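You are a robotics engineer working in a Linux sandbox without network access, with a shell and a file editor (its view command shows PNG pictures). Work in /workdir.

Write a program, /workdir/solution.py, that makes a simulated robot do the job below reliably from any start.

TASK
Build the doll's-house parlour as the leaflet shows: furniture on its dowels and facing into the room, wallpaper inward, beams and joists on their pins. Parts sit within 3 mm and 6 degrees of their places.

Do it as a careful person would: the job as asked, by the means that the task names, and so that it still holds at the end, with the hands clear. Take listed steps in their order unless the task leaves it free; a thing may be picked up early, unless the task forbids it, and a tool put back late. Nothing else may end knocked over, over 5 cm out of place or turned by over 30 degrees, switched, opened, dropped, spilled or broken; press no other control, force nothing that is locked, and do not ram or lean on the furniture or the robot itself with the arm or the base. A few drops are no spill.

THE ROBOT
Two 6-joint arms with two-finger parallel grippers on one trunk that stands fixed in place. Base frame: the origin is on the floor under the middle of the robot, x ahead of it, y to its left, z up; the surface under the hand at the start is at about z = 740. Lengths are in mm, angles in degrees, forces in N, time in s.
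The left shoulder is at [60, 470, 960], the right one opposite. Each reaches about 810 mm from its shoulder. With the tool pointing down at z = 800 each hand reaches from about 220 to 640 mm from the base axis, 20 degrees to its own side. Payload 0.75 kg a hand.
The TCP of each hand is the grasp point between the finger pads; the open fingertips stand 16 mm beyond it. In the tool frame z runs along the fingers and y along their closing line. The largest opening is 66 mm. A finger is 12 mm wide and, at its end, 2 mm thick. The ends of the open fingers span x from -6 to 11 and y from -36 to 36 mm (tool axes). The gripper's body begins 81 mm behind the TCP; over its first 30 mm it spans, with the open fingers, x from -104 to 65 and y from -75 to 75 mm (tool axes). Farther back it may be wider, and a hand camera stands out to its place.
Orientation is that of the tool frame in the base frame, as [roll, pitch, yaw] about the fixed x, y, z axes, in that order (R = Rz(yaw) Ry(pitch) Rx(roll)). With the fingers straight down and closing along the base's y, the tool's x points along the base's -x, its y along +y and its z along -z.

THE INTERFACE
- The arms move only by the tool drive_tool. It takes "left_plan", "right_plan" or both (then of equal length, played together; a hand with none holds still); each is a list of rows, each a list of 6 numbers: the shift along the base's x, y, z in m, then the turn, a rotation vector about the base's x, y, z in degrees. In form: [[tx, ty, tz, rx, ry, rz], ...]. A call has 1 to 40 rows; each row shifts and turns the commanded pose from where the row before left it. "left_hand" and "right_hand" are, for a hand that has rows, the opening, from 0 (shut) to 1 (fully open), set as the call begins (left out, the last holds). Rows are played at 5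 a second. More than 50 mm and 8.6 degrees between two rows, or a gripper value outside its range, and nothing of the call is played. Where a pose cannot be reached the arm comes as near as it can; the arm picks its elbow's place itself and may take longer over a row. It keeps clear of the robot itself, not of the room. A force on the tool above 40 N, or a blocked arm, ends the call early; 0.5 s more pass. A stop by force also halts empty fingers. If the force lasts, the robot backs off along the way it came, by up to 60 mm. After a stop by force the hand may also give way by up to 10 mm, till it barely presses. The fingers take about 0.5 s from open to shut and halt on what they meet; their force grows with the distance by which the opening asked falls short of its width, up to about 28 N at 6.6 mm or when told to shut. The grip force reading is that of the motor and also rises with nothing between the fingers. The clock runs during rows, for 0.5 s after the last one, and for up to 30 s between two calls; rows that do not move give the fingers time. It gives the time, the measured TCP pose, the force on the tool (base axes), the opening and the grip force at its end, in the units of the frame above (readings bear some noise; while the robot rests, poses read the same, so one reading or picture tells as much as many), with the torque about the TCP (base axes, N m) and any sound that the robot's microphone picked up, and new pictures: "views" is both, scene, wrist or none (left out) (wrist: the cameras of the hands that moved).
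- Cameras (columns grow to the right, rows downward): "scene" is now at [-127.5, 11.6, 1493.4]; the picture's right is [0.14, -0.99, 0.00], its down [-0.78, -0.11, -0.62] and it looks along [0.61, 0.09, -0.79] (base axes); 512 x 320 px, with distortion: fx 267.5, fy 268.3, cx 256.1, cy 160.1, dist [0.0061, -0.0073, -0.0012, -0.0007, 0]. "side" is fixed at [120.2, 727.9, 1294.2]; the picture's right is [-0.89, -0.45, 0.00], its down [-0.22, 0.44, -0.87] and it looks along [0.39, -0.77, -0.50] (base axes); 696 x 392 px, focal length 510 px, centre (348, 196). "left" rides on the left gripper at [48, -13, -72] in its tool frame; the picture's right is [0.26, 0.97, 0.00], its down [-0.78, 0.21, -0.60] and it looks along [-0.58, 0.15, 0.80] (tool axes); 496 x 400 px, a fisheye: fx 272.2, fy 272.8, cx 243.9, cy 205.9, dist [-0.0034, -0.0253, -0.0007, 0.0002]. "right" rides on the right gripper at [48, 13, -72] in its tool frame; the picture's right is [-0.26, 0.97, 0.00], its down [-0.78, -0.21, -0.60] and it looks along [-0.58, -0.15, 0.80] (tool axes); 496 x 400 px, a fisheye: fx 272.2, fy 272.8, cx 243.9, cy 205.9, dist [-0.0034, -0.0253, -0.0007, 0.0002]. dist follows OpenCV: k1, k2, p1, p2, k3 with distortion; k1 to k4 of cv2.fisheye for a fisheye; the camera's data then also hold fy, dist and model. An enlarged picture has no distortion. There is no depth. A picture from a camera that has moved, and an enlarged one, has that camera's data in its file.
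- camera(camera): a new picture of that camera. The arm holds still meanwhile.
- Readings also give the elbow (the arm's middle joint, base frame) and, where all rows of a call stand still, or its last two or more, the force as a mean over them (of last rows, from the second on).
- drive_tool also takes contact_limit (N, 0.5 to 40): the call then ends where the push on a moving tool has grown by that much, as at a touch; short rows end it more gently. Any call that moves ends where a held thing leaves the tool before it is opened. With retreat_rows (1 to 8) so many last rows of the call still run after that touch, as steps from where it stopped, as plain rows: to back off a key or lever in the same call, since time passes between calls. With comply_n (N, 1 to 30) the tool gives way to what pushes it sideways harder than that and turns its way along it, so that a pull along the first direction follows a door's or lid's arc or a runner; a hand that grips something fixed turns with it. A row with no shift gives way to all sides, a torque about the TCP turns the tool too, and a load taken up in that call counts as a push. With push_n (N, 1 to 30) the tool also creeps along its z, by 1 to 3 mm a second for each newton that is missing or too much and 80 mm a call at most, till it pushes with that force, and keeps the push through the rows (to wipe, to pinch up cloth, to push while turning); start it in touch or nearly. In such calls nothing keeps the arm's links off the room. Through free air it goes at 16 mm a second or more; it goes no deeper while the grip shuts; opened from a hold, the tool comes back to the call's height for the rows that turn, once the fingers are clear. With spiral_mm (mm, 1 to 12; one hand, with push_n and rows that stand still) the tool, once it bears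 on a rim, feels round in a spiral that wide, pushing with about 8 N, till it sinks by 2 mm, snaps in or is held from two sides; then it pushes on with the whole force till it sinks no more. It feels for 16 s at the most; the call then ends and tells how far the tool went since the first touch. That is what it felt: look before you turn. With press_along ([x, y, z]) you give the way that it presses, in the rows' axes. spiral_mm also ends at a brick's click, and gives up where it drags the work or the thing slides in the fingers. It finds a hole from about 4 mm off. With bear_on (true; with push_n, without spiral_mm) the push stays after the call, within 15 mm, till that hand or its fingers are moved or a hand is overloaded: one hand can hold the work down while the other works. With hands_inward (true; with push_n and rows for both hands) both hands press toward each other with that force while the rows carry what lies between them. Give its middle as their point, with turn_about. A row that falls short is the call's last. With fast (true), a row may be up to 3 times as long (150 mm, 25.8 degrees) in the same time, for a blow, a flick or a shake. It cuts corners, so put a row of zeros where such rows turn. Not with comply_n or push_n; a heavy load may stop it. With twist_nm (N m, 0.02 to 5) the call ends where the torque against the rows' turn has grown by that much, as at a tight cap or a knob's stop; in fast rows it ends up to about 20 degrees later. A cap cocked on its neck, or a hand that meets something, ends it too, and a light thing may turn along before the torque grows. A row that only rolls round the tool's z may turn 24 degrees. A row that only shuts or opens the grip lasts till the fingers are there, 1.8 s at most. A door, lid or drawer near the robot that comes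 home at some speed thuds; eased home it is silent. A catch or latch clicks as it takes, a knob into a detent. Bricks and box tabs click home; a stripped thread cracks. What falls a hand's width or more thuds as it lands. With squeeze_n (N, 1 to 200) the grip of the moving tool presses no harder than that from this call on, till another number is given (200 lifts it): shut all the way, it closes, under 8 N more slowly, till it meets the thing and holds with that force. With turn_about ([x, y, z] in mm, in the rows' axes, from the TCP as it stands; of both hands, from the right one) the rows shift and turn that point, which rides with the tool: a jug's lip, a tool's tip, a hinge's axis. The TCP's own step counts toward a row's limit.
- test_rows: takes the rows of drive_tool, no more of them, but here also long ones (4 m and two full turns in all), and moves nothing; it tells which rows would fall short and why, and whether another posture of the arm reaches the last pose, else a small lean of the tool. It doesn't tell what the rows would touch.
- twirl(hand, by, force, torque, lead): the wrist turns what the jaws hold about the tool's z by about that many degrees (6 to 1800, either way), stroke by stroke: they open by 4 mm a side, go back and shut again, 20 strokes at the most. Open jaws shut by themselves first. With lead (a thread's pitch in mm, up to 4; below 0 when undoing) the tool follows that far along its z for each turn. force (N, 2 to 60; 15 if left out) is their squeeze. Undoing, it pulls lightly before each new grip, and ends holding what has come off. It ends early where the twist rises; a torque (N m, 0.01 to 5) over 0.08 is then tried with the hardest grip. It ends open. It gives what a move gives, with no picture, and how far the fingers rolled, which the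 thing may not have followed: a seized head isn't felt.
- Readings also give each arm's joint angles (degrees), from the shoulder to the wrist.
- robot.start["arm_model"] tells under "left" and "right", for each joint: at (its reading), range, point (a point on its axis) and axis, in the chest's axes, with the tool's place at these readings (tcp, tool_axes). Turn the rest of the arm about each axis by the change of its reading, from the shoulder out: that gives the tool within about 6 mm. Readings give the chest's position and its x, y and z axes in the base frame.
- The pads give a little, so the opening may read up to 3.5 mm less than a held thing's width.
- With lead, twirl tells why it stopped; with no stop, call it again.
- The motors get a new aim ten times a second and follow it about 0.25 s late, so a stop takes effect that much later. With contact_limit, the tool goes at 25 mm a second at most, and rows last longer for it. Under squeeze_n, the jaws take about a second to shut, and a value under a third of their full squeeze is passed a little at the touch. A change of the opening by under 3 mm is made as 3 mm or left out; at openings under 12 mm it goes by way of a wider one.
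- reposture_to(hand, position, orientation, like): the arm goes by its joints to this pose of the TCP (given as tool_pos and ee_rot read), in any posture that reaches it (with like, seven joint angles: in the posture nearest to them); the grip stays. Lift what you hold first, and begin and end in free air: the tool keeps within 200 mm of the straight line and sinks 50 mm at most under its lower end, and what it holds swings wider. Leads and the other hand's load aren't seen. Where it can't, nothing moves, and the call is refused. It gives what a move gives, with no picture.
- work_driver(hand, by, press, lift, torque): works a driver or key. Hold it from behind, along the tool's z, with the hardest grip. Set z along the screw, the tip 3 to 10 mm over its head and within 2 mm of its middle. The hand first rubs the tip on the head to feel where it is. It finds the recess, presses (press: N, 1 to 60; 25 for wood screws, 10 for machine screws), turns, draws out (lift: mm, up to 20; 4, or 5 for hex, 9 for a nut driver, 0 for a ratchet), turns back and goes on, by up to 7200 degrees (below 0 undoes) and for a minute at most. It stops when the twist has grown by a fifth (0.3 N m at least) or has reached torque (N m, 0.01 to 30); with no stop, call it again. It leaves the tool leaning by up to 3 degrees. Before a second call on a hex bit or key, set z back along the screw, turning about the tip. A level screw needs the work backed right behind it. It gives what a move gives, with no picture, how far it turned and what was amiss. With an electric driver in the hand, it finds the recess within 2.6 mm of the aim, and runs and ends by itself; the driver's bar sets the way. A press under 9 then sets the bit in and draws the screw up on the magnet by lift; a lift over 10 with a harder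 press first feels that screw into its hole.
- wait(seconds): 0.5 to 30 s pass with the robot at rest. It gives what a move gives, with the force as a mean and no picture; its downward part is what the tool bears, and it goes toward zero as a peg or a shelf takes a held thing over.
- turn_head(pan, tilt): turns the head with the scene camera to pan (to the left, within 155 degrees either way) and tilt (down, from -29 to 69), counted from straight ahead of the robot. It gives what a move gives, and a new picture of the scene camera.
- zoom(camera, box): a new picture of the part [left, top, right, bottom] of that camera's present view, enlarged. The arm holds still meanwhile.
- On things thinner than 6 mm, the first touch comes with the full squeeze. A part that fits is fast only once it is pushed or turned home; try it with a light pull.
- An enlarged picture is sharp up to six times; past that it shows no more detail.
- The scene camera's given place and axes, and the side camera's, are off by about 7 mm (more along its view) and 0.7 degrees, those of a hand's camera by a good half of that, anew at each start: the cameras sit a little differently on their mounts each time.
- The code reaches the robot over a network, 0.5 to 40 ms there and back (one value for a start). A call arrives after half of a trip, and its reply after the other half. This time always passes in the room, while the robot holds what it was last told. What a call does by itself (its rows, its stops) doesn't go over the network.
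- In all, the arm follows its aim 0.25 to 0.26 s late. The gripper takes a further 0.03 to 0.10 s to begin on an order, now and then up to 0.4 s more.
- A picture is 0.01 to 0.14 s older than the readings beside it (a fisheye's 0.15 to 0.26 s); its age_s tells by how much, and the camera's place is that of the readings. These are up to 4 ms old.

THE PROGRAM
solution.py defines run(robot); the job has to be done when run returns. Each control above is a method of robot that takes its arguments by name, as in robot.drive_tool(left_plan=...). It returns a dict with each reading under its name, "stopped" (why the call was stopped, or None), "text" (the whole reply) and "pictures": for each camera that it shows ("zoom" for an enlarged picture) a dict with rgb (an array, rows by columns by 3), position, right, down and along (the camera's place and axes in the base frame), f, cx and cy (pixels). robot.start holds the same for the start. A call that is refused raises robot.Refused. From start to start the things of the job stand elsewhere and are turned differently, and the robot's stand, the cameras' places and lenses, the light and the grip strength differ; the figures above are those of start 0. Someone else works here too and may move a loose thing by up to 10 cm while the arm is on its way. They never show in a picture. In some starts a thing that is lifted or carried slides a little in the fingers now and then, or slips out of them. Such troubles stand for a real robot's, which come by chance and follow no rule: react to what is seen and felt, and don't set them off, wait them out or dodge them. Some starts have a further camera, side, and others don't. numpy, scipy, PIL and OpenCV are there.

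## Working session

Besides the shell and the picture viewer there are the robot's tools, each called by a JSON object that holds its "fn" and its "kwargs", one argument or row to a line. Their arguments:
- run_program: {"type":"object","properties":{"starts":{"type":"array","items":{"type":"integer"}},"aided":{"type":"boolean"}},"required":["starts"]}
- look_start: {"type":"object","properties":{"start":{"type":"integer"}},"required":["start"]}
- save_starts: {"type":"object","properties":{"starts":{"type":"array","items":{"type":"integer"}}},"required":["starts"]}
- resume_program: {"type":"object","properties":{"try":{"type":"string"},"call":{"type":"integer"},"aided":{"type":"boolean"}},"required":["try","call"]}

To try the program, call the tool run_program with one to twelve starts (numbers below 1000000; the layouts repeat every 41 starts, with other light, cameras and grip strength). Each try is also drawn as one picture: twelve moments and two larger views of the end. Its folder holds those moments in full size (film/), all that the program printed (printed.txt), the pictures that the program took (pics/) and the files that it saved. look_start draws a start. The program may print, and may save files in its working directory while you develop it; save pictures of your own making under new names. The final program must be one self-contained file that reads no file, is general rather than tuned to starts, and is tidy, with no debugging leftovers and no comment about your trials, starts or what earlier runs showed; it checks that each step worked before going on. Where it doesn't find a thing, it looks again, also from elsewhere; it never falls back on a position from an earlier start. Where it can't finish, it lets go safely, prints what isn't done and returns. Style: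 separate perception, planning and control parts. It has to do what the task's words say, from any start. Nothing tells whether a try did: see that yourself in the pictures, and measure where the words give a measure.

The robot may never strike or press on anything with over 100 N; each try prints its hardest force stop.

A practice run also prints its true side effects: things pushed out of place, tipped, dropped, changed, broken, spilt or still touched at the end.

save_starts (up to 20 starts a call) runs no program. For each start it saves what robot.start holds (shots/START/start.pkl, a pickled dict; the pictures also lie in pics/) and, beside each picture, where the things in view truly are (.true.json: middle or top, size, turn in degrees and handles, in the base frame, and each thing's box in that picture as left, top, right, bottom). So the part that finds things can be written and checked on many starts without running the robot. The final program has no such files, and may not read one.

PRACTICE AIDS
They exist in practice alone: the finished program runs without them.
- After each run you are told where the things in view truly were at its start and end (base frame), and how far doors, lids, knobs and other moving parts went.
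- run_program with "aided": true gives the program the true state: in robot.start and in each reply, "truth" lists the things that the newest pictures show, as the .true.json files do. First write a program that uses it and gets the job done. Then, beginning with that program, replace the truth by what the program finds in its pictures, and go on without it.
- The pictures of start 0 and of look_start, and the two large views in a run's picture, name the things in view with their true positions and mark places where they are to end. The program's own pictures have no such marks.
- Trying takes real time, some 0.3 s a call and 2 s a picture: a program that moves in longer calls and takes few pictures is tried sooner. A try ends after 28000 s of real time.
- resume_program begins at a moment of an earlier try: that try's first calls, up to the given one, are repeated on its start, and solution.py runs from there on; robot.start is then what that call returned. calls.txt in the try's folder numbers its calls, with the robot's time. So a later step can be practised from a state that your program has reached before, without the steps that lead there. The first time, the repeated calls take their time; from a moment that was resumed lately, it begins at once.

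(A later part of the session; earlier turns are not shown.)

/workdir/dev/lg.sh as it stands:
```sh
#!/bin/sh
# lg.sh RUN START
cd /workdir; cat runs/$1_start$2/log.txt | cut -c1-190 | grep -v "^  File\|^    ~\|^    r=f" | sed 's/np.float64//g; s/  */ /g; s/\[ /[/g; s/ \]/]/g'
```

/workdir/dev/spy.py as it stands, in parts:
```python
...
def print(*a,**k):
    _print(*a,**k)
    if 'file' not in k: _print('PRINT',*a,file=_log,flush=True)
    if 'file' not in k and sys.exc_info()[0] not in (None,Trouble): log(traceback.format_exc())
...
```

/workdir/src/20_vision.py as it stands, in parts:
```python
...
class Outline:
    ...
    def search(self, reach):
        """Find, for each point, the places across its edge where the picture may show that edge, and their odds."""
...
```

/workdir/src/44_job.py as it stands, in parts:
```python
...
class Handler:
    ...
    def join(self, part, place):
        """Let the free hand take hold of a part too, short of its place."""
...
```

View /workdir/runs/031_start55/film.png

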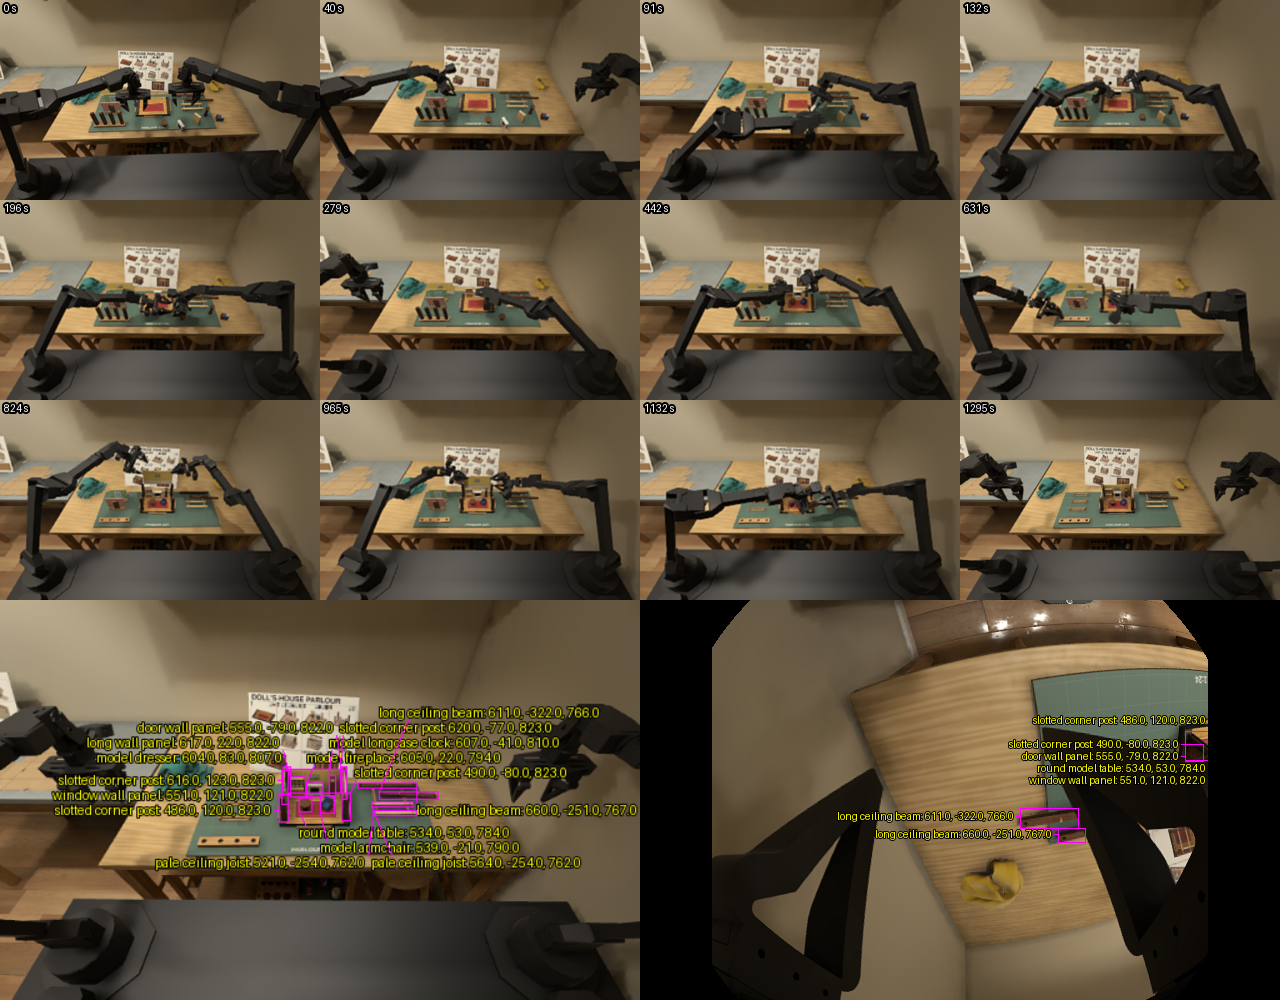

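View /workdir/runs/031_start49/film.png

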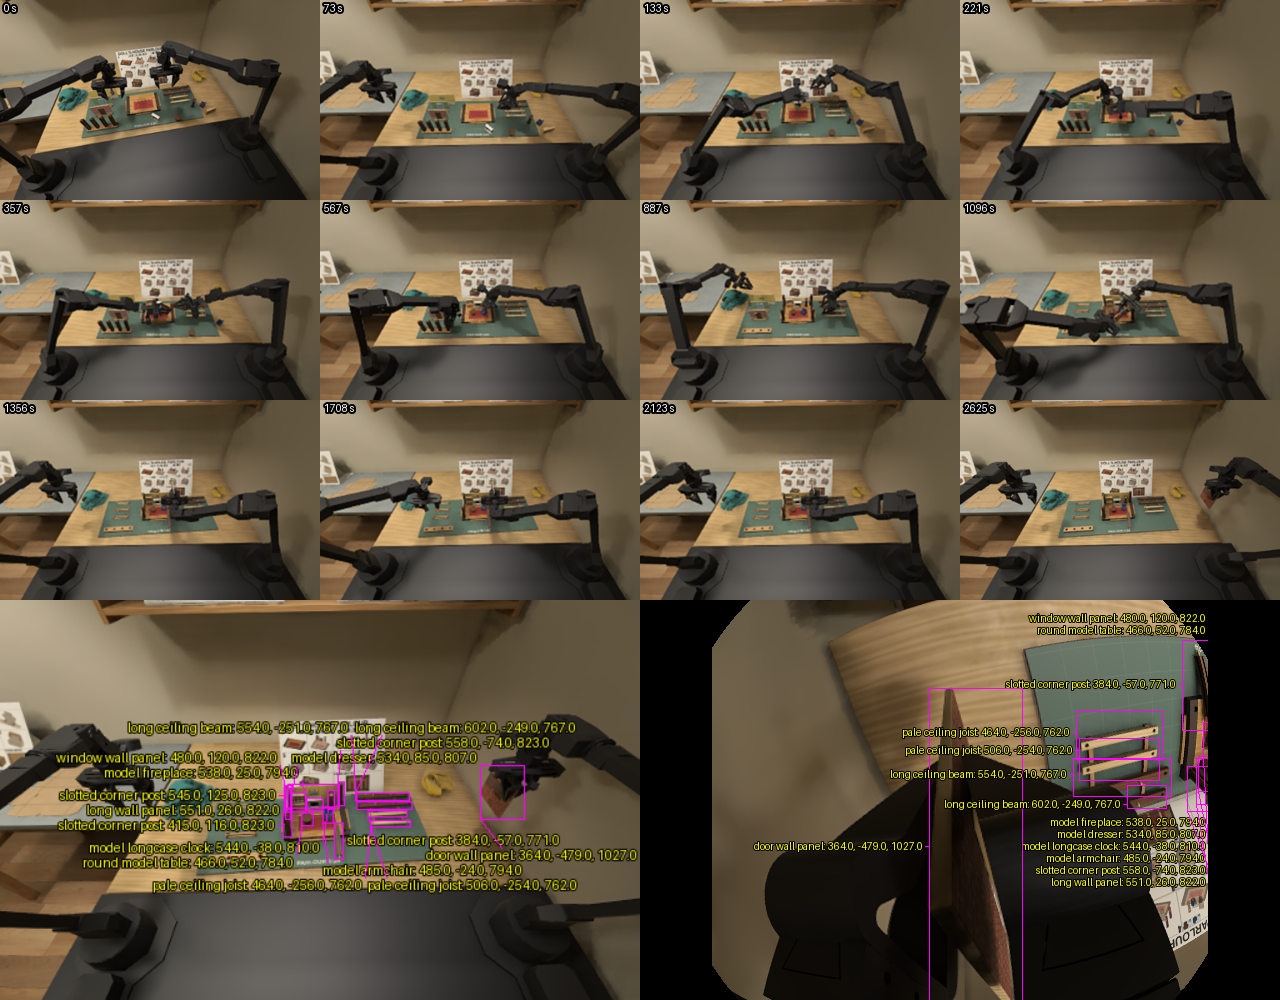

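```bash
cd /workdir; dev/lg.sh 031 49 | awk '/PART door wall/{f=1} f' | grep -v "^ look\|^ rec" | head -70 | cut -c1-170; ls runs/031_start49 start0 start0/pics; cat start0/pics/000_scene.json | head -c 600
```

```text
PART door wall c551 cpu 270 wall 1556
 plan door wall 6.8 ['l w4 at[-40 0 76] tilt61 az-89', 'r w4 at[0 0 99] tilt30 az-0'] 6.3s
 travel l err [0.61 -1.33 1.77 -0.24 0.07 -0.1] q [-13. 29. 119. 68. 71. 31.] t 1060 c554
 fit#156 door wall free d [1.4 0.6 0.5 0.3 -1.7 0.3] ('sh 0.84 b857', [123, 159]) at [-44.6 272.1 0.1] lean 3.2 yaw -90.1 ERR [0.1 0.3 -0.2] tilt 3/3 yaw -90/-90
 glide l by [-2. -17.3 -10.] err [-0.1 -1.2 -0.4 -0.1 0.1 0.] F [-2. 0. -1.] op 18.0
 fit#157 door wall free d [0.1 0.5 -0.2 0.1 -0.2 0.] ('sh 0.80 b348', [120]) at [-44.6 272.6 -0.1] lean 3.5 yaw -90.0 ERR [-0.1 0.6 -0.4] tilt 3/3 yaw -90/-90
 glide l by [0.4 -10.9 -6.5] err [-0. -0.8 -0.8 0. 0.3 -0.] F [-0. 1. -1.] op 18.0
 fit#158 door wall free d [-0. 0.1 -0.1 0. -0. -0.] ('sh 0.82 b342', [120]) at [-44.6 272.7 -0.2] lean 3.5 yaw -90.0 ERR [-0.2 0.7 -0.5] tilt 3/3 yaw -90/-90
 open l 0 -> 3.0 grip 20.8 F [1. -1. 0.]
 open l 0 -> 3.0 grip 21.2 F [-0. -2. -0.]
 closed left 4.0 3.0 c559
 glide l by [-0.1 3.5 30.] err [0. -1.2 -1.5 0.1 0.1 0.] F [0. -1. -1.] op 3.0
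 fit#159 door wall held d [1. -0.4 0.3 -0.1 -0.5 0.2] ('sh 0.87 b811', [77, 188]) at [-44.6 275.2 28.1] lean 3.6 yaw -90.0 ERR [-0.2 0. -0.3] tilt 4/3 yaw -90/-90
 plan door wall 6.2 ['l w4 at[-40 0 75] tilt60 az-88', 'r w4 at[0 0 99] tilt30 az-0'] 3.5s
 travel l err [1.32 -0.21 -1.3 0.22 0.08 0.61] q [73. 15. 112. -62. 35. -106.] t 1086 c563
 travel r err [0.04 0.55 1.04 -0.09 -0.18 0.38] q [41. 32. 77. 51. 73. 60.] t 1090 c564
 fit#160 door wall held d [-0.5 -0. -0.7 -0.2 0.6 -0.1] ('sh 0.82 b670', [76, 126, 74]) at [-136.5 19.7 80.1] lean 21.5 yaw -38.5 ERR [-0.9 0.9 -0.9] tilt 21/22 yaw -39/-
 glide r by [-8.4 12.2 -14.2] err [0.3 0.9 0.6 0. 0.3 -0.4] F [-1. -1. 0.] op 18.2
 fit#161 door wall held d [0.3 0.1 -0.5 -0.4 -0.3 -0.2] ('sh 0.77 b176', [80]) at [-136.4 19.7 79.7] lean 21.0 yaw -38.8 ERR [-1.1 1.3 -1.1] tilt 21/22 yaw -39/-38
 glide r by [-6.6 8.5 -9.8] err [1.5 -0.2 0.6 0.2 -0.1 -0.3] F [-0. 0. -0.] op 18.2
 fit#162 door wall held d [-0.4 0.6 -0.2 0.1 -0.1 0.1] ('sh 0.78 b180', [83]) at [-136.8 20.1 79.5] lean 21.0 yaw -38.6 ERR [-1.6 1.7 -2.4] tilt 21/21 yaw -39/-38
 open r 0 -> 3.0 grip 21.8 F [-1. -1. -0.]
 open r 0 -> 3.0 grip 20.7 F [-0. -1. 0.]
 closed right 4.0 3.0 c570
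 open l 14.0 -> 14.0 grip 0.0 F [0. -1. 0.]
 glide l by [-28.7 15.4 31.1] err [0.9 -0.5 0. 0. -0.1 -0.2] F [1. -0. 0.] op 14.0
 fit#163 door wall held d [0. -0.3 0.8 0.6 0.2 0.2] ('sh 0.82 b654', [70, 130, 92]) at [-136.1 20.4 80.9] lean 21.7 yaw -38.5 ERR [-0.7 0.4 -1.2] tilt 22/22 yaw -38/-38
 plan door wall 1.2 ['r w4 at[1 0 99] tilt47 az123'] 1.8s
 fit door wall [0. -100. 18.] c575
 travel r err [0.55 1.25 3.13 0.02 -0.11 0.07] q [52. 28. 66. -24. 70. -120.] t 1119 c578
 fit#164 door wall held d [-1.5 0.1 -0.6 0. 0.9 -0.2] ('sh 0.80 b154', [68, 11]) at [-1.5 -99.3 143.3] lean 0.9 yaw 179.9 ERR [0.3 -0.1 -1.9] tilt 1/0 yaw 180/180
 travel l err [1.05 4.14 1.29 0.22 -0.33 0.05] q [33. 27. 74. 44. 59. -129.] t 1125 c580
 fit#165 door wall held d [0.7 0.1 1.9 0.2 -1.1 -0.] ('sh 0.83 b502', [67, 11, 173]) at [-0.7 -99.2 145.4] lean 0.3 yaw 179.8 ERR [0.1 -0.2 0.2] tilt 0/0 yaw 180/180
 glide r by [1.1 -0.3 -12.4] err [0.7 1.4 0.7 0.1 -0.2 -0.2] F [1. 0. 0.] op 3.0
 fit#166 door wall held d [-0. 0. 0.4 -0. -0.1 0.] ('sh 0.81 b487', [65, 6, 168]) at [0.8 -98.4 134.] lean 0.3 yaw 179.8 ERR [-0.5 -0.2 0.8] tilt 0/0 yaw 180/180
 glide r by [-0.3 -1.5 -2.] err [-0.9 2.7 -1.6 0.1 -0. 0.6] F [3. 2. -0.] op 3.0
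 glide r by [0.9 -2.7 1.6] err [-1.1 0.9 -1.7 -0.2 0.1 -0.] F [-1. -2. -2.] op 3.0
 glide r by [1.1 -0.9 1.7] err [-1.2 1.1 -1.5 -0.1 0.1 0.1] F [-2. -2. -1.] op 3.0
 glide r by [1.2 -1.1 -4.5] err [0.5 1.5 2.3 0.1 -0.5 0.2] F [-3. -1. 4.] op 3.0
 CIRCLE (0.8, 3) from [1.42 1.65 2.32] to [1.7 2.16 2.14]
 CIRCLE (3, 5.5) from [1.7 2.16 2.14] to [-1.21 1.55 -5.64]
 ENGAGE door wall True [-1.21 1.55 102.36 -0.26 0.3 0.18] e0 p0 c592
 glide r by [0.7 -2. -14.] err [3.3 -0.3 3.1 0.2 -0.4 -0.2] F [1. 1. 2.] op 3.0
 glide r by [-3.3 0.3 -14.] err [4. -0.5 4.6 0.3 -0.8 0.] F [3. 3. 4.] op 3.0
 glide r by [-4. 0.5 -13.9] err [4. -0.1 5. 0.5 -0.7 -0.3] F [3. 2. 2.] op 3.0
 fit#167 door wall held d [-41.7 0.1 12.7 0. 27.2 -0.] ('sh 0.77 b423', [64, 5, 124]) at [-36.6 -98.8 103.9] lean 26.5 yaw 179.6 ERR [0.4 -0.1 0.1] tilt 27/26 yaw 180/180
 SLIDE door wall tool axes [3.51 -0.06 -0.51 -0.22 -27.18 0.24] down [-0.5 0.01 0.87] c598
 CIRCLE (0.8, 3) from [-36.63 1.18 1.] to [2.25 0.16 -4.6]
 glide r by [-2.4 -0.6 -14.] err [2.7 0.8 2.7 0.4 -0.4 0.] F [0. 2. 1.] op 3.1
 glide r by [-2.7 -0.8 -13.9] err [2.1 0.5 -1.4 0. 0.1 -0.3] F [0. 0. 0.] op 3.1
 glide r by [-2.1 -0.5 -14.] err [1.3 1.3 0.6 0.2 -0.2 0.] F [1. 1. 0.] op 3.1
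 glide r by [-1.3 -1.3 -14.] err [0.2 1.6 -0.5 0.1 0. 0.] F [-1. -1. 0.] op 3.1
 glide r by [-0.2 -1.6 -14.] err [0.9 3.1 6.5 0.5 -0.6 0.1] F [-1. -2. 4.] op 3.1
 fit#168 door wall held d [-3.9 2.2 -12.7 1. 1.5 -0.5] ('sh 0.36 b13', [22, 18, 43]) at [-2.6 -93. 22.8] lean 1.8 yaw 179.8 ERR [18.3 1.9 -21.5] tilt 2/34 yaw 180/-179
 fit#169 door wall held d [-48.7 -3.2 30.1 -1.3 33.5 1.4] ('sh 0.83 b450', [65, 20, 92]) at [-51.3 -96.2 52.8] lean 34.5 yaw -179.1 ERR [-0.8 0.2 -0.9] tilt 35/34 yaw -17
 SLIDE door wall tool axes [1.99 -0.04 0.65 0.25 -35.03 -0.24] down [-0.84 0.01 0.55] c607
 CIRCLE (0.8, 3) from [-51.32 3.82 1.] to [-14.51 17.17 3.98]
 glide r by [15.1 -16.2 -13.9] err [-17.3 21.4 13.2 1.2 -1.5 2.5] F [-11. 1. 10.] op 3.2
 fit#170 door wall held d [7. -1.6 0.4 -0.9 -4.2 -1.4] ('sh 0.79 b408', [70, 52, 121]) at [-8. -78. 55.6] lean 5.7 yaw -178.9 ERR [0.7 -1. -1.8] tilt 6/6 yaw -179/-178
 SLIDE door wall tool axes [-0.12 0.08 0.23 -1.29 4.18 -1.11] down [-1. 0.02 -0.05] c612
 CIRCLE (0.8, 3) from [-7.96 22.03 1.] to [-8.43 8.91 -3.81]
 LOWER door wall False [-8.43 8.91 32.82 0.19 0.18 1.09] c613
 glide r by [0. 0. 8.] err [0.1 -0.1 -6. -0.2 0.3 -0.1] F [0. -0. -2.] op 3.1
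 glide r by [-0.1 0.1 26.] err [0.8 1.8 -3.8 -0.3 0.3 0.] F [1. 2. -2.] op 3.1
 glide r by [-0.8 -1.8 23.8] err [0.6 1.5 -3.2 -0.1 0.2 0.] F [1. 2. -1.] op 3.1
 glide r by [-0.6 -1.5 23.2] err [0.2 0.6 -3.9 -0.3 0.2 0.] F [1. 2. -1.] op 3.1
 glide r by [-0.2 -0.6 23.9] err [0.2 -0.7 -3.6 -0.2 0.1 -0.2] F [0. -0. -1.] op 3.1
 glide r by [7.9 -7.7 -2.3] err [-1.4 1.6 -1.2 -0.1 0.1 0.] F [-0. -0. -1.] op 3.1
 fit#171 door wall held d [7.1 1.7 0.7 1.1 -4.5 1.1] ('sh 0.77 b449', [60, 51, 139]) at [5.5 -96.9 132.5] lean 4.5 yaw -178.9 ERR [0.4 -1.6 -0.9] tilt 4/5 yaw -179/-179
 SLIDE door wall tool axes [0.3 0.21 -0.12 1.23 4.47 0.97] down [-1. 0.02 0.05] c621
runs/031_start49:
calls.txt
film
film.png
log.txt
ov
pics
printed.txt
rec
solution.py
st

start0:
pics

start0/pics:
000_left.json
000_left.png
000_right.json
000_right.png
000_scene.json
000_scene.png
000_side.json
000_side.png
{"position": [-127.5, 11.6, 1493.4], "right": [0.145, -0.9894, 0.0], "down": [-0.7773, -0.1139, -0.6187], "along": [0.6122, 0.0897, -0.7856], "f": 267.5, "cx": 256.1, "cy": 160.1, "fy": 268.3, "dist": [0.0061, -0.0073, -0.0012, -0.0007, 0], "model": "radial", "age_s": 0.045}
```

```bash
cd /workdir; dev/lg.sh 031 66 | awk '/PART long wall/{f=1} f' | grep -v "^ look\|^ rec" | head -75 | cut -c1-165
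```

```text
PART long wall c414 cpu 187 wall 1072
 plan long wall 18.3 ['l w4 at[-75 0 90] tilt50 az-91 skew-5', 'r w4 at[26 0 99] tilt70 az90'] 8.0s
 travel l err [0.42 -0.69 -2.59 -0.07 0.56 0.1] q [1. 60. 41. 55. 78. -94.] t 778 c418
 fit#126 long wall free d [-0.8 0.1 -0.2 -0.4 0.2 -0.3] ('sh 0.89 b953', [166, 197]) at [94.8 272.2 -0.1] lean 2.2 yaw -90.0 ERR [0.1 0.2 -0.3] tilt 2/2 yaw -90/-90
 glide l by [2. -13.6 -13.] err [-0.7 -2.2 -0.4 -0. 0.3 0.] F [-2. 0. 0.] op 19.4
 fit#127 long wall free d [-0.5 0.7 -0.1 -0. 0.3 0.] ('sh 0.85 b323', [152]) at [94.3 272.9 -0.3] lean 2.5 yaw -89.9 ERR [-0.2 1. -0.5] tilt 2/2 yaw -90/-90
 glide l by [1.5 -7.7 -9.] err [-0.6 -0.3 -4.5 0.1 0.3 0.1] F [8. -0. -1.] op 19.4
 fit#128 long wall free d [-0. -0.1 0. -0.2 -0.2 -0.] ('sh 0.78 b252', [141]) at [94.2 272.8 -0.3] lean 2.4 yaw -90.0 ERR [-0.3 1. -0.5] tilt 2/2 yaw -90/-90
 glide l by [0.1 0.6 2.6] err [-2.6 -1. -2.6 -0.1 0.3 -0.1] F [2. -0. -1.] op 19.4
 fit#129 long wall free d [-0. -0.2 0.1 -0.1 0. -0.] ('sh 0.81 b234', [146]) at [94.2 272.6 -0.2] lean 2.4 yaw -90.0 ERR [-0.4 0.9 -0.4] tilt 2/2 yaw -90/-90
 glide l by [3. 0.8 3.3] err [0.6 -0.7 -1.3 0.1 0.1 0.1] F [-5. 0. 0.] op 19.4
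 fit#130 long wall free d [0. -0. 0. -0. -0.1 0.1] ('sh 0.81 b283', [145]) at [94.2 272.6 -0.1] lean 2.3 yaw -90.0 ERR [-0.4 1. -0.4] tilt 2/2 yaw -90/-90
 open l 0 -> 3.4 grip 20.3 F [-6. 1. -0.]
 open l 0 -> 3.4 grip 20.0 F [-6. 0. -0.]
 closed left 4.0 3.4 c425
 glide l by [-9.4 2.8 33.2] err [-0.7 0.8 -5.4 0.1 0.3 0.1] F [8. 0. -1.] op 3.0
 fit#131 long wall held d [-0.2 0.9 -0.4 1. -0.5 -0.4] ('sh 0.87 b825', [121, 201]) at [91.2 277.1 27.2] lean 1.0 yaw -86.8 ERR [-1.1 0.4 -0.] tilt 1/1 yaw -87/-87
 plan long wall 12.4 ['l w4 at[-75 0 88] tilt50 az-86', 'r w4 at[26 0 99] tilt70 az90'] 6.5s
 travel l err [-2.62 -3.01 -2.25 0.29 0.23 -0.09] q [53. 46. 54. 35. 45. -32.] t 812 c429
 travel r err [1.39 -1.88 -0.05 -0.08 -0.57 -0.06] q [2. 34. 102. 75. 91. 48.] t 818 c431
 fit#132 long wall held d [-0.1 -0.4 -1.7 0.5 0.5 0.3] ('sh 0.82 b1041', [128, 181, 93]) at [-164.1 -105.9 69.4] lean 12.2 yaw -76.3 ERR [0.2 -0.4 0.1] tilt 12/12 ya
 glide r by [-4.7 20.2 -5.4] err [-1.5 1.5 -0.6 -0.1 0.5 0.1] F [-3. 0. -0.] op 17.9
 fit#133 long wall held d [-0.2 -0. -0.6 0. 0.2 0.] ('sh 0.79 b188', [86]) at [-164. -105.9 69.2] lean 12.3 yaw -76.3 ERR [0.5 -0.4 -0.2] tilt 12/12 yaw -76/-76
 glide r by [-2.1 11.9 -2.6] err [0.9 0.3 0.1 -0. -0.1 -0.1] F [1. 1. -0.] op 17.9
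 fit#134 long wall held d [-0.1 0.5 -0.1 0.5 0.1 -0.2] ('sh 0.79 b175', [89]) at [-164. -105.5 69.2] lean 12.7 yaw -76.5 ERR [0.5 -0.5 -0.2] tilt 13/12 yaw -77/-76
 open r 0 -> 3.0 grip 20.4 F [2. 1. 0.]
 open r 0 -> 3.0 grip 20.4 F [2. 0. 0.]
 closed right 4.0 3.0 c437
 open l 14.0 -> 14.1 grip 0.0 F [2. -4. 0.]
 glide l by [-3.4 31.3 32.1] err [2.1 1.7 0. -0.2 -0.2 0.2] F [0. -0. -0.] op 14.1
 fit#135 long wall held d [0.4 -0.6 0.5 -0.5 -0.2 0.] ('sh 0.88 b940', [76, 195, 110]) at [-163.4 -106.3 69.6] lean 12.2 yaw -76.4 ERR [0.9 -0.8 0.4] tilt 12/12 yaw 
 plan long wall 7.5 ['r w4 at[25 0 98] tilt78 az107'] 6.1s
 fit long wall [65. 0. 18.] c442
 travel r err [1.47 -1.3 -0.55 -0.24 -0.01 -0.2] q [15. 60. 30. 73. 75. 92.] t 844 c444
 fit#136 long wall held d [-2.1 0.6 0. 0.1 1.1 -0.1] ('sh 0.82 b279', [65, 107]) at [63.9 -2.1 139.3] lean 1.2 yaw -90.3 ERR [0.3 0.1 -0.9] tilt 1/0 yaw -90/-90
 travel l err [1.21 2.26 2.44 -0.13 0.04 -0.02] q [37. 51. 49. 42. 32. -157.] t 850 c446
 fit#137 long wall held d [2.5 -0.3 0.8 -0.4 -1.1 0.] ('sh 0.78 b568', [60, 148, 139]) at [66.2 -2.9 140.4] lean 0.6 yaw -90.3 ERR [1.5 -0.3 -0.8] tilt 1/0 yaw -90/-
 glide r by [-1.2 1.9 -7.8] err [0.4 -1.2 -2.1 -0.1 0.2 -0.1] F [3. 2. -2.] op 3.0
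 fit#138 long wall held d [-0.1 -0. -0. -0.1 0.1 -0.1] ('sh 0.81 b614', [60, 150, 131]) at [64.6 -1.2 130.7] lean 0.3 yaw -90.1 ERR [1.1 -0.1 -0.5] tilt 0/0 yaw -90/
 glide r by [-0. 0.9 1.3] err [-0.5 -0.5 -1.7 0.2 0. 0.1] F [7. 2. -1.] op 3.0
 glide r by [0.5 0.5 -4.3] err [-0.2 -0.9 -6.9 -0.5 0.4 0.1] F [-4. -1. -1.] op 3.0
 ENGAGE long wall True [-0.87 -1.78 100.84 -0.51 0.4 0.09] e40 p0 c454
 glide r by [1.7 0.9 -14.3] err [0.7 -1.1 9.2 0.4 -0.8 0.1] F [-5. -1. -0.] op 3.0 skew-2
 fit#139 long wall held d [1.4 -0.2 0.3 -0. -0.5 -1.6] ('sh 0.81 b761', [62, 153, 143]) at [70. -0.6 113.8] lean 1.2 yaw -91.4 ERR [1.1 0.1 -1.4] tilt 1/1 yaw -91/-9
 CIRCLE (0.8, 3) from [3.4 -0.64 1.] to [-0.9 -1.29 -1.11]
 glide r by [1.3 0.8 -14.2] err [1.1 -0.4 4.5 0.3 -0.2 -0.2] F [2. 0. 0.] op 3.0 skew-3
 glide r by [-1.1 0.4 -13.8] err [0.2 -0.6 4.3 0.3 -0.2 -0.2] F [0. -1. -1.] op 3.0 skew-3
 glide r by [-0.2 0.6 -13.8] err [-0.1 -0.3 10.3 0.4 -0.7 0.1] F [-0. -1. 0.] op 3.0 skew-3
 fit#140 long wall held d [-0.3 9.1 2.2 5.4 0. -0.1] ('sh 0.86 b920', [58, 159, 177]) at [68.1 9.6 92.2] lean 6.0 yaw -90.0 ERR [1.6 0. -0.3] tilt 6/6 yaw -90/-90
 SLIDE long wall tool axes [-0.69 -0.29 0.39 -0.14 5.42 -0.11] down [-0.94 -0.02 0.33] c465
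 CIRCLE (0.8, 3) from [1.32 9.58 1.] to [-1.02 -1.02 -4.06]
 glide r by [0.1 0.4 -14.2] err [-0.2 0.5 10.7 0.6 -0.6 0.] F [-1. 1. 0.] op 3.4 skew-4
 fit#141 long wall held d [-0.4 1.7 0.5 0.9 0.4 -0.2] ('sh 0.85 b958', [53, 153, 177]) at [66.7 2.6 84.5] lean 1.6 yaw -90.1 ERR [0.8 0.2 -0.7] tilt 2/2 yaw -90/-90
 CIRCLE (0.8, 3) from [-0.13 2.61 1.] to [-2.31 1.05 -4.18]
 LOWER long wall False [-0.51 1.05 61.37 -0.24 0.19 0.42] c471
 glide r by [-0.1 0. 20.] err [-0.1 0.2 2.2 0. -0.2 0.2] F [2. 1. -1.] op 3.0 skew-5
 glide r by [0.7 -0.2 17.8] err [-3. -0.4 5.3 -0. -0.7 0.3] F [-2. 0. 0.] op 3.0
 glide r by [3. 0.4 14.7] err [-5.3 -1.5 -6.1 -0.3 0.2 0.] F [4. 1. -2.] op 3.0
 glide r by [5.3 -0. -0.4] err [-3.3 0.9 3.2 0.1 -0.5 0.3] F [-1. -1. -0.] op 3.0
 fit#142 long wall held d [-0.9 -0.1 0.3 -0.1 0.2 1.9] ('sh 0.79 b587', [45, 152, 134]) at [61.9 1.2 135.9] lean 0.5 yaw -87.7 ERR [1.6 0.1 -2.3] tilt 0/1 yaw -88/-8
 glide r by [2.6 -1.1 -3.9] err [-0.4 -0.3 0.8 0. -0.1 0.] F [2. 1. -1.] op 3.0
 glide r by [0.4 0.3 -6.8] err [-1.1 -0. -5.8 -0.3 0.6 0.3] F [-4. -1. -2.] op 3.0
 ENGAGE long wall True [-2.26 -0.53 102.01 -0.29 0.61 0.3] e40 p0 c479
 glide r by [2.5 0. -14.2] err [-0.2 -0.9 3.9 0.4 -0.2 0.1] F [3. 0. 1.] op 3.0 skew-3
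 glide r by [0.2 0.9 -13.8] err [-0.1 -0.8 3.8 0.2 -0. 0.2] F [-7. -1. -0.] op 3.0 skew-3
 glide r by [0.2 0.8 -13.9] err [-0.1 -0.3 6.6 0.2 -0.1 0.] F [-7. -2. -0.] op 3.0 skew-2
 fit#143 long wall held d [1. 10.1 2.6 6.1 -0.5 -1.] ('sh 0.84 b882', [55, 159, 161]) at [67.4 10.5 95.6] lean 6.5 yaw -90.9 ERR [0.9 0.4 -0.9] tilt 7/7 yaw -91/-91
 SLIDE long wall tool axes [-0.81 -0.44 0.34 -1.17 6.14 -0.02] down [-0.9 -0.02 0.43] c485
 CIRCLE (0.8, 3) from [0.57 10.46 1.] to [-1.68 -0.83 -5.67]
 glide r by [0.2 0.2 -14.2] err [0.6 -0.2 4.6 0.6 0.2 -0.1] F [3. 1. 0.] op 3.4 skew-5
 glide r by [-0.6 0.2 -13.7] err [1.6 -0.2 5.2 0.3 0. -0.1] F [-4. -2. 0.] op 3.4 skew-5
 fit#144 long wall held d [0.5 10.1 3.3 6.2 -0.1 -0.5] ('sh 0.88 b996', [53, 152, 183]) at [69. 10.7 74.9] lean 6.7 yaw -90.6 ERR [1.1 0.4 -0.6] tilt 7/7 yaw -91/-91
 SLIDE long wall tool axes [-0.35 0.08 -0.14 -0.47 6.23 0.01] down [-0.85 -0.04 0.53] c491
 CIRCLE (0.8, 3) from [2.22 10.68 1.] to [-1.56 -1.4 -4.31]
 glide r by [-0.1 1.1 -11.8] err [0.9 -3.1 7. 0.4 -0.2 -0.2] F [-3. -2. 0.] op 3.4 skew-7
```

```bash
cd /workdir; dev/lg.sh 031 48 | awk '/PART long wall/{f=1} f' | grep -v "^ look\|^ rec" | head -42 | cut -c1-165; echo; dev/lg.sh 031 50 | awk '/PART long wall/{f=1} f' | grep -v "^ look\|^ rec" | head -24 | cut -c1-165
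```

```text
PART long wall c401 cpu 172 wall 1048
 plan long wall 30.9 ['l w4 at[-87 0 90] tilt1 az162 skew25', 'r w4 at[87 0 97] tilt90 az90'] 10.3s
 travel l err [-0.38 -1.6 1.43 0.23 0.21 0.17] q [15. 52. 44. -10. 61. 103.] t 733 c404
 fit#119 long wall free d [-3.2 -1.2 0.9 -0.4 1.2 -0.3] ('sh 0.87 b786', [141, 167]) at [94.3 271.8 0.5] lean 2.4 yaw -90.2 ERR [-1.2 -0.2 0.3] tilt 2/2 yaw -90/-90
 glide l by [7.9 1.1 -19.2] err [0.9 -0.9 1. 0.1 -0. 0.] F [-5. 2. -1.] op 25.9
 fit#120 long wall free d [-0.2 -0.8 0. -0.3 0.3 -0.] ('sh 0.79 b305', [137]) at [94.1 271. 0.5] lean 2.7 yaw -90.2 ERR [-1.2 -0.8 0.3] tilt 3/2 yaw -90/-90
 glide l by [5.1 0.3 -14.1] err [1.6 -0.4 0.4 0.1 -0.4 0.] F [3. 0. 1.] op 25.9
 fit#121 long wall free d [-0.2 0. -0. -0.2 -0.2 -0.3] ('sh 0.77 b266', [134]) at [93.9 271. 0.5] lean 2.5 yaw -90.6 ERR [-1.6 -0.6 0.3] tilt 2/2 yaw -91/-90
 open l 0 -> 10.5 grip 32.4 F [-3. -0. 6.]
 open l 0 -> 10.5 grip 32.8 F [-2. -0. 5.]
 closed left 4.0 10.5 c409
 glide l by [-46.3 0.2 36.7] err [-5.8 8. -29.8 0.3 3. 1.2] F [4. -0. -8.] op 4.9
 fit#122 long wall held d [-7.8 2.6 -12.4 0.7 8.2 1.8] ('sh 0.80 b294', [19, 128]) at [66.5 282.6 -1.1] lean 10.2 yaw -87.4 ERR [1.3 -0.5 -4.2] tilt 10/9 yaw -87/-87
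 SLIDE long wall tool axes [-0.7 0.51 8.16 -8.15 -1.33 -1.4] down [0. 0.33 0.95] c411
 plan long wall 22.0 ['l w4 at[-86 -1 99] tilt19 az2', 'r w4 at[87 0 97] tilt90 az90'] 5.1s
 travel l err [0.93 -0.33 0.65 -0.15 -0.18 -0.24] q [47. 34. 73. -6. 51. 130.] t 761 c413
 travel r err [-0.18 -2.17 1.96 -0.05 -0.15 -0.13] q [18. 26. 111. 98. 65. 35.] t 767 c414
 fit#123 long wall held d [17.6 16.9 -14.9 11.2 -9.2 3.3] ('sh 0.81 b599', [54, 136, 111]) at [-115.7 -4.1 59.9] lean 18.0 yaw -92.4 ERR [-0. 0.3 -2.2] tilt 18/18 ya
 SLIDE long wall tool axes [1.36 1.3 -1.52 8.45 -11.99 2.51] down [-0.22 0.31 0.92] c416
PRINT At the long wall: the long wall lies otherwise than was thought
RECOVER c416
 open r 28.1 -> 28.1 grip 0.1 F [0. 1. -1.]
 GONE [('beam', array([54., -275., 17.])), ('beam', array([102., -275., 17.]))]
 GONE [('post', array([65., -100., 73.])), ('table', array([-18., 32., 34.])), ('fireplace', array([52., -0., 44.])), ('clock', array([53., -63., 60.])), ('armchair'
 GONE [('door wall', array([-48., 272., 54.]))]
 GONE [('beam', array([54., -275., 17.])), ('beam', array([102., -275., 17.]))]
 GONE [('post', array([65., -100., 73.])), ('table', array([-18., 32., 34.])), ('fireplace', array([52., -0., 44.])), ('clock', array([53., -63., 60.])), ('armchair'
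 GONE [('door wall', array([-48., 272., 54.]))]
 travel r err [-1.35 -0.02 -0.75 -0.14 0.12 -0.06] q [9. 60. 55. 79. 59. -0.] t 782 c426
 fit#124 post free d [0. 0. 0. 0. 0. 0.] ('sh 0.34 b-114', [58, 37]) at [64.8 -99.8 17.6] lean 0.3 yaw -179.6 ERR [14.7 -11.6 -0.4] tilt 0/0 yaw -180/-176
 INSPECT post {'clear': np.False_, 'absent': np.True_} [64.81 -99.75 17.62] c427
 travel r err [-2.92 5.61 -0.07 0.41 0.08 0.37] q [34. 54. 41. 21. 62. -34.] t 790 c429
 fit#125 table free d [0. 0. 0. 0. 0. 0.] ('sh 0.13 b-113', [5, 10]) at [-17.9 31.9 17.8] lean 0.2 yaw 0.1 ERR [23.1 -6.2 0.3] tilt 0/0 yaw 0/107
 INSPECT table {'clear': np.False_, 'absent': np.True_} [-17.89 31.88 17.79] c430
 travel r err [-1.13 0.58 -2.68 -0.21 0.17 -0.09] q [20. 58. 48. 58. 54. 27.] t 798 c432
 fit#126 fireplace free d [0. 0. 0. 0. 0. 0.] ('sh 0.19 b-184', [27, 15]) at [51.5 -0.3 17.7] lean 0.2 yaw -90.1 ERR [20.5 -11.2 -0.4] tilt 0/0 yaw -90/-86
 INSPECT fireplace {'clear': np.False_, 'absent': np.True_} [51.51 -0.33 17.71] c433
 travel r err [2.36 -1.06 -1.01 0.05 0.45 -0.01] q [29. 55. 42. 9. 56. -149.] t 811 c435
 fit#127 clock free d [0. 0. 0. 0. 0. 0.] ('sh 0.30 b-82', [32, 17]) at [53. -62.5 18.] lean 0.4 yaw -90.0 ERR [16.7 -10.6 0.4] tilt 0/0 yaw -90/-87
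 INSPECT clock {'clear': np.False_, 'absent': np.True_} [52.98 -62.51 17.96] c436
 travel r err [1.17 -0.45 0.87 0.17 -0.28 -0.02] q [24. 52. 45. 28. 70. -130.] t 827 c438
 fit#128 armchair free d [0. 0. 0. 0. 0. 0.] ('sh 0.14 b-106', [4, 10]) at [-14. -41.8 18.] lean 0.2 yaw -124.8 ERR [19. -6.8 -0.1] tilt 0/0 yaw -125/-121

PART long wall c452 cpu 175 wall 1174
 plan long wall 31.2 ['l w4 at[-75 0 90] tilt1 az159 skew-25', 'r w4 at[87 0 97] tilt90 az90'] 4.3s
 travel l err [1.24 -2.79 0.95 -0.13 -0.47 -0.15] q [12. 49. 51. -8. 56. -75.] t 850 c455
 fit#132 long wall free d [-3. -0.7 0.4 -0.4 1.5 0.2] ('sh 0.77 b513', [135, 94]) at [94.5 272.1 0.3] lean 2.5 yaw -89.8 ERR [0.1 0.1 0.1] tilt 3/2 yaw -90/-90
 glide l by [7.7 3.1 -18.7] err [-0.2 -1.4 4.8 -0.1 -0.1 0.1] F [-7. 1. -0.] op 25.9
 fit#133 long wall free d [0.3 0.1 -0.1 -0.1 -0. -0.2] ('sh 0.78 b359', [154]) at [94.8 272.2 0.2] lean 2.5 yaw -90.0 ERR [0.4 0.3 -0.] tilt 3/2 yaw -90/-90
 glide l by [6.2 1.9 -16.2] err [-0.9 -1.1 -1.1 0.2 0.4 -0.3] F [-5. 1. -1.] op 25.9
 fit#134 long wall free d [-0. -0.1 -0.1 -0.1 -0. -0.1] ('sh 0.82 b373', [163]) at [94.8 272.1 0.1] lean 2.5 yaw -90.1 ERR [0.3 0.4 -0.1] tilt 2/2 yaw -90/-90
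 open l 0 -> 9.9 grip 33.1 F [-4. 0. 7.]
 open l 0 -> 6.7 grip 33.7 F [-4. 1. 4.]
 closed left 4.0 6.7 c460
 glide l by [-46.3 0.4 36.9] err [-6.6 10.9 -30.4 0.3 3.5 1.5] F [4. 0. -11.] op 4.8
 fit#135 long wall held d [-9.5 -1.7 -5.9 -0.1 8. 1.5] ('sh 0.77 b392', [111, 110]) at [61.9 282.9 4.3] lean 9.6 yaw -87.5 ERR [0.2 -0.8 0.3] tilt 10/9 yaw -88/-87
 SLIDE long wall tool axes [-2.17 -0.01 2.9 8.02 0.51 -1.34] down [-0.01 -0.31 0.95] c462
 plan long wall 23.0 ['l w4 at[-74 0 93] tilt18 az2', 'r w4 at[87 0 97] tilt90 az90'] 2.9s
 travel l err [19.91 11.5 6.79 -0.57 -1.14 2.2] q [48. 38. 68. -1. 47. -30.] t 880 c464
 travel r err [0.41 -0.46 -0.59 -0.07 0.31 -0.06] q [14. 34. 80. 73. 77. 66.] t 885 c465
 fit#136 long wall held d [0. 0. 0. 0. 0. 0.] ('sh 0.31 b-169', [29, 51, 64]) at [-121.6 -108.8 85.] lean 23.8 yaw -80.4 ERR [0.4 3.5 16.2] tilt 24/17 yaw -80/-80
 fit#137 long wall held d [19.8 25. -42.7 19.1 -2.5 7.6] ('sh 0.44 b57', [44, 112, 21]) at [-101.8 -83.8 42.3] lean 12.0 yaw -74.4 ERR [16.5 10.1 -23.2] tilt 12/17 y
 SLIDE long wall tool axes [2.57 0.92 15.15 -7.84 19.18 -0.54] down [0.4 -0.21 0.89] c467
PRINT At the long wall: the long wall lies otherwise than was thought
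RECOVER c467
 open r 27.9 -> 27.8 grip 0.1 F [-0. -0. -0.]
 GONE [('joist', array([-36., -275., 12.])), ('joist', array([6., -276., 12.])), ('beam', array([54., -275., 17.]))]
```

```bash
cd /workdir; for r in runs/02[789]_* runs/031_*; do echo -n "$(basename $r): "; grep -a "ENGAGE\|LOWER\|CIRCLE\|FITTED" $r/log.txt | python3 -c "
import sys,re
out=[];c=0
for l in sys.stdin:
    w=l.split()
    if w[0]=='CIRCLE': c+=1
    elif w[0]=='ENGAGE': out.append(w[1][:2]+('E' if 'True' in l else 'e!')+'o'*c);c=0
    elif w[0]=='LOWER': out[-1]+=('L' if 'True' in l else 'l!')+'o'*c;c=0
    elif w[1]=='post': out[-1]+='(%s)'%re.search('lean (\S+)',l).group(1)
print(' '.join(o.replace('EL','',1) if o[2:4]=='EL' else o for o in out if o[2:]!='EL' or o[:2] in('lo','do','wi')))"; done
```

```text
027_start42: 
027_start49: poEoL(0.2) po(0.1) poe!oo poEoL(0.8) po(0.4) loEl!ooo lo wiEoL do doEoL joEol!ooo joEl!ooo joe!oo joEol!ooo joEol! joe!oo jooo joe!oo
027_start52: fiEl!ooo fie!oo fiEl!ooo fie!oo fie!oo fie!oo fiEoL cle!oo clEoL arEoL poEoL(0.1) poEoL(0.1) po(0.3) poEoL(0.2) lo wi do joEooL
027_start55: drEoL cle!oo cle!oo cle!oo clEoL poEoL(0.7) poe!oo poe!oo poe!oo poe!oo poe!oo poe!oo poE poe!oo poEoL(0.4) poEoL(0.5)
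027_start58: 
027_start66: fiEoL poe!oo poe!oo poE
028_start42: 
028_start43: 
028_start44: 
028_start49: 
028_start52: 
028_start53: 
028_start55: 
028_start58: 
028_start61: 
028_start66: 
028_start68: 
028_start69: 
029_start42: clEoL arEoL po(0.1) poEoL(0.5) poEooL(0.1) poEoL(0.2) lo wi do
029_start47: clEoL arEoL poe!oo poe!oo poe!oo poe!oo poe!oo poe!oo poe!oo poe!oo poe!oo poEooL(0.4) po(0.0) po(0.2)
029_start49: fiEoL clEoL taEoL poEoL(0.2)
029_start53: 
029_start54: fiEoL
029_start55: poEoL(0.3) poEoL(0.5) poEoL(0.2) po(0.1) loE
029_start57: 
029_start58: poEoL(0.3) poEoL(0.3) poEooL(0.1) po(0.2) loe!oo loe!oo lo wiEoL do beEoL
029_start61: poEoL(0.2) poEoL(0.2) poEooL(0.3) po(0.1) loEoL wiEoL
029_start66: 
029_start68: 
029_start69: drEoL taEoL arEoL poe!oo po(0.8) po(0.3) po(0.1) poEoL(0.1) lo wi do
031_start47: drEoL poEoL(0.1) poEoL(0.3) poe!oo poe!oo po(0.4) po(0.6) lo wie!oo wiEooLoo do joEoL
031_start48: clEoL taEoL poEoL(0.2) poEoL(0.3) po(0.2) poEoL(0.3) lo
031_start49: fiEoL drEoL taEoL poEooL(0.1) po(0.2) po(0.4) po(0.2) lo wiEoL doEool!ooo doEl!ooo doEl!ooo doEl!ooo
031_start50: clEoL taEoL poEoL(0.3) po(0.1) poEooL(0.2) poEoL(0.2) loe!oo loe!oo loe!oo loe!oo
031_start53: po(0.3) poEoL(0.2) poEoL(0.3) poEooL(0.1) lo wie!oo wie!oo wi do beEoL joEoL
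031_start55: poEoL(0.0) po(0.1) po(0.3) poEoL(0.1) loEl!ooo loe!oo loe!oo loEl!ooo loo wi do
031_start57: clEoL poEoL(0.2) poEoL(0.4) poEoL(0.4) poEoL(0.4) lo wie!oo wi do beo
031_start66: tao arEoL po(0.1) poEoL(0.3) po(0.5) po(0.1) loEl!ooo loEl!ooo loEl!<string>:9: SyntaxWarning: invalid escape sequence '\S'
<string>:9: SyntaxWarning: invalid escape sequence '\S'
<string>:9: SyntaxWarning: invalid escape sequence '\S'
<string>:9: SyntaxWarning: invalid escape sequence '\S'
<string>:9: SyntaxWarning: invalid escape sequence '\S'
<string>:9: SyntaxWarning: invalid escape sequence '\S'
<string>:9: SyntaxWarning: invalid escape sequence '\S'
<string>:9: SyntaxWarning: invalid escape sequence '\S'
<string>:9: SyntaxWarning: invalid escape sequence '\S'
<string>:9: SyntaxWarning: invalid escape sequence '\S'
<string>:9: SyntaxWarning: invalid escape sequence '\S'
<string>:9: SyntaxWarning: invalid escape sequence '\S'
<string>:9: SyntaxWarning: invalid escape sequence '\S'
<string>:9: SyntaxWarning: invalid escape sequence '\S'
<string>:9: SyntaxWarning: invalid escape sequence '\S'
<string>:9: SyntaxWarning: invalid escape sequence '\S'
<string>:9: SyntaxWarning: invalid escape sequence '\S'
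<string>:9: SyntaxWarning: invalid escape sequence '\S'
<string>:9: SyntaxWarning: invalid escape sequence '\S'
<string>:9: SyntaxWarning: invalid escape sequence '\S'
<string>:9: SyntaxWarning: invalid escape sequence '\S'
<string>:9: SyntaxWarning: invalid escape sequence '\S'
<string>:9: SyntaxWarning: invalid escape sequence '\S'
<string>:9: SyntaxWarning: invalid escape sequence '\S'
<string>:9: SyntaxWarning: invalid escape sequence '\S'
<string>:9: SyntaxWarning: invalid escape sequence '\S'
<string>:9: SyntaxWarning: invalid escape sequence '\S'
<string>:9: SyntaxWarning: invalid escape sequence '\S'
<string>:9: SyntaxWarning: invalid escape sequence '\S'
<string>:9: SyntaxWarning: invalid escape sequence '\S'
<string>:9: SyntaxWarning: invalid escape sequence '\S'
<string>:9: SyntaxWarning: invalid escape sequence '\S'
<string>:9: SyntaxWarning: invalid escape sequence '\S'
<string>:9: SyntaxWarning: invalid escape sequence '\S'
<string>:9: SyntaxWarning: invalid escape sequence '\S'
<string>:9: SyntaxWarning: invalid escape sequence '\S'
<string>:9: SyntaxWarning: invalid escape sequence '\S'
<string>:9: SyntaxWarning: invalid escape sequence '\S'
```

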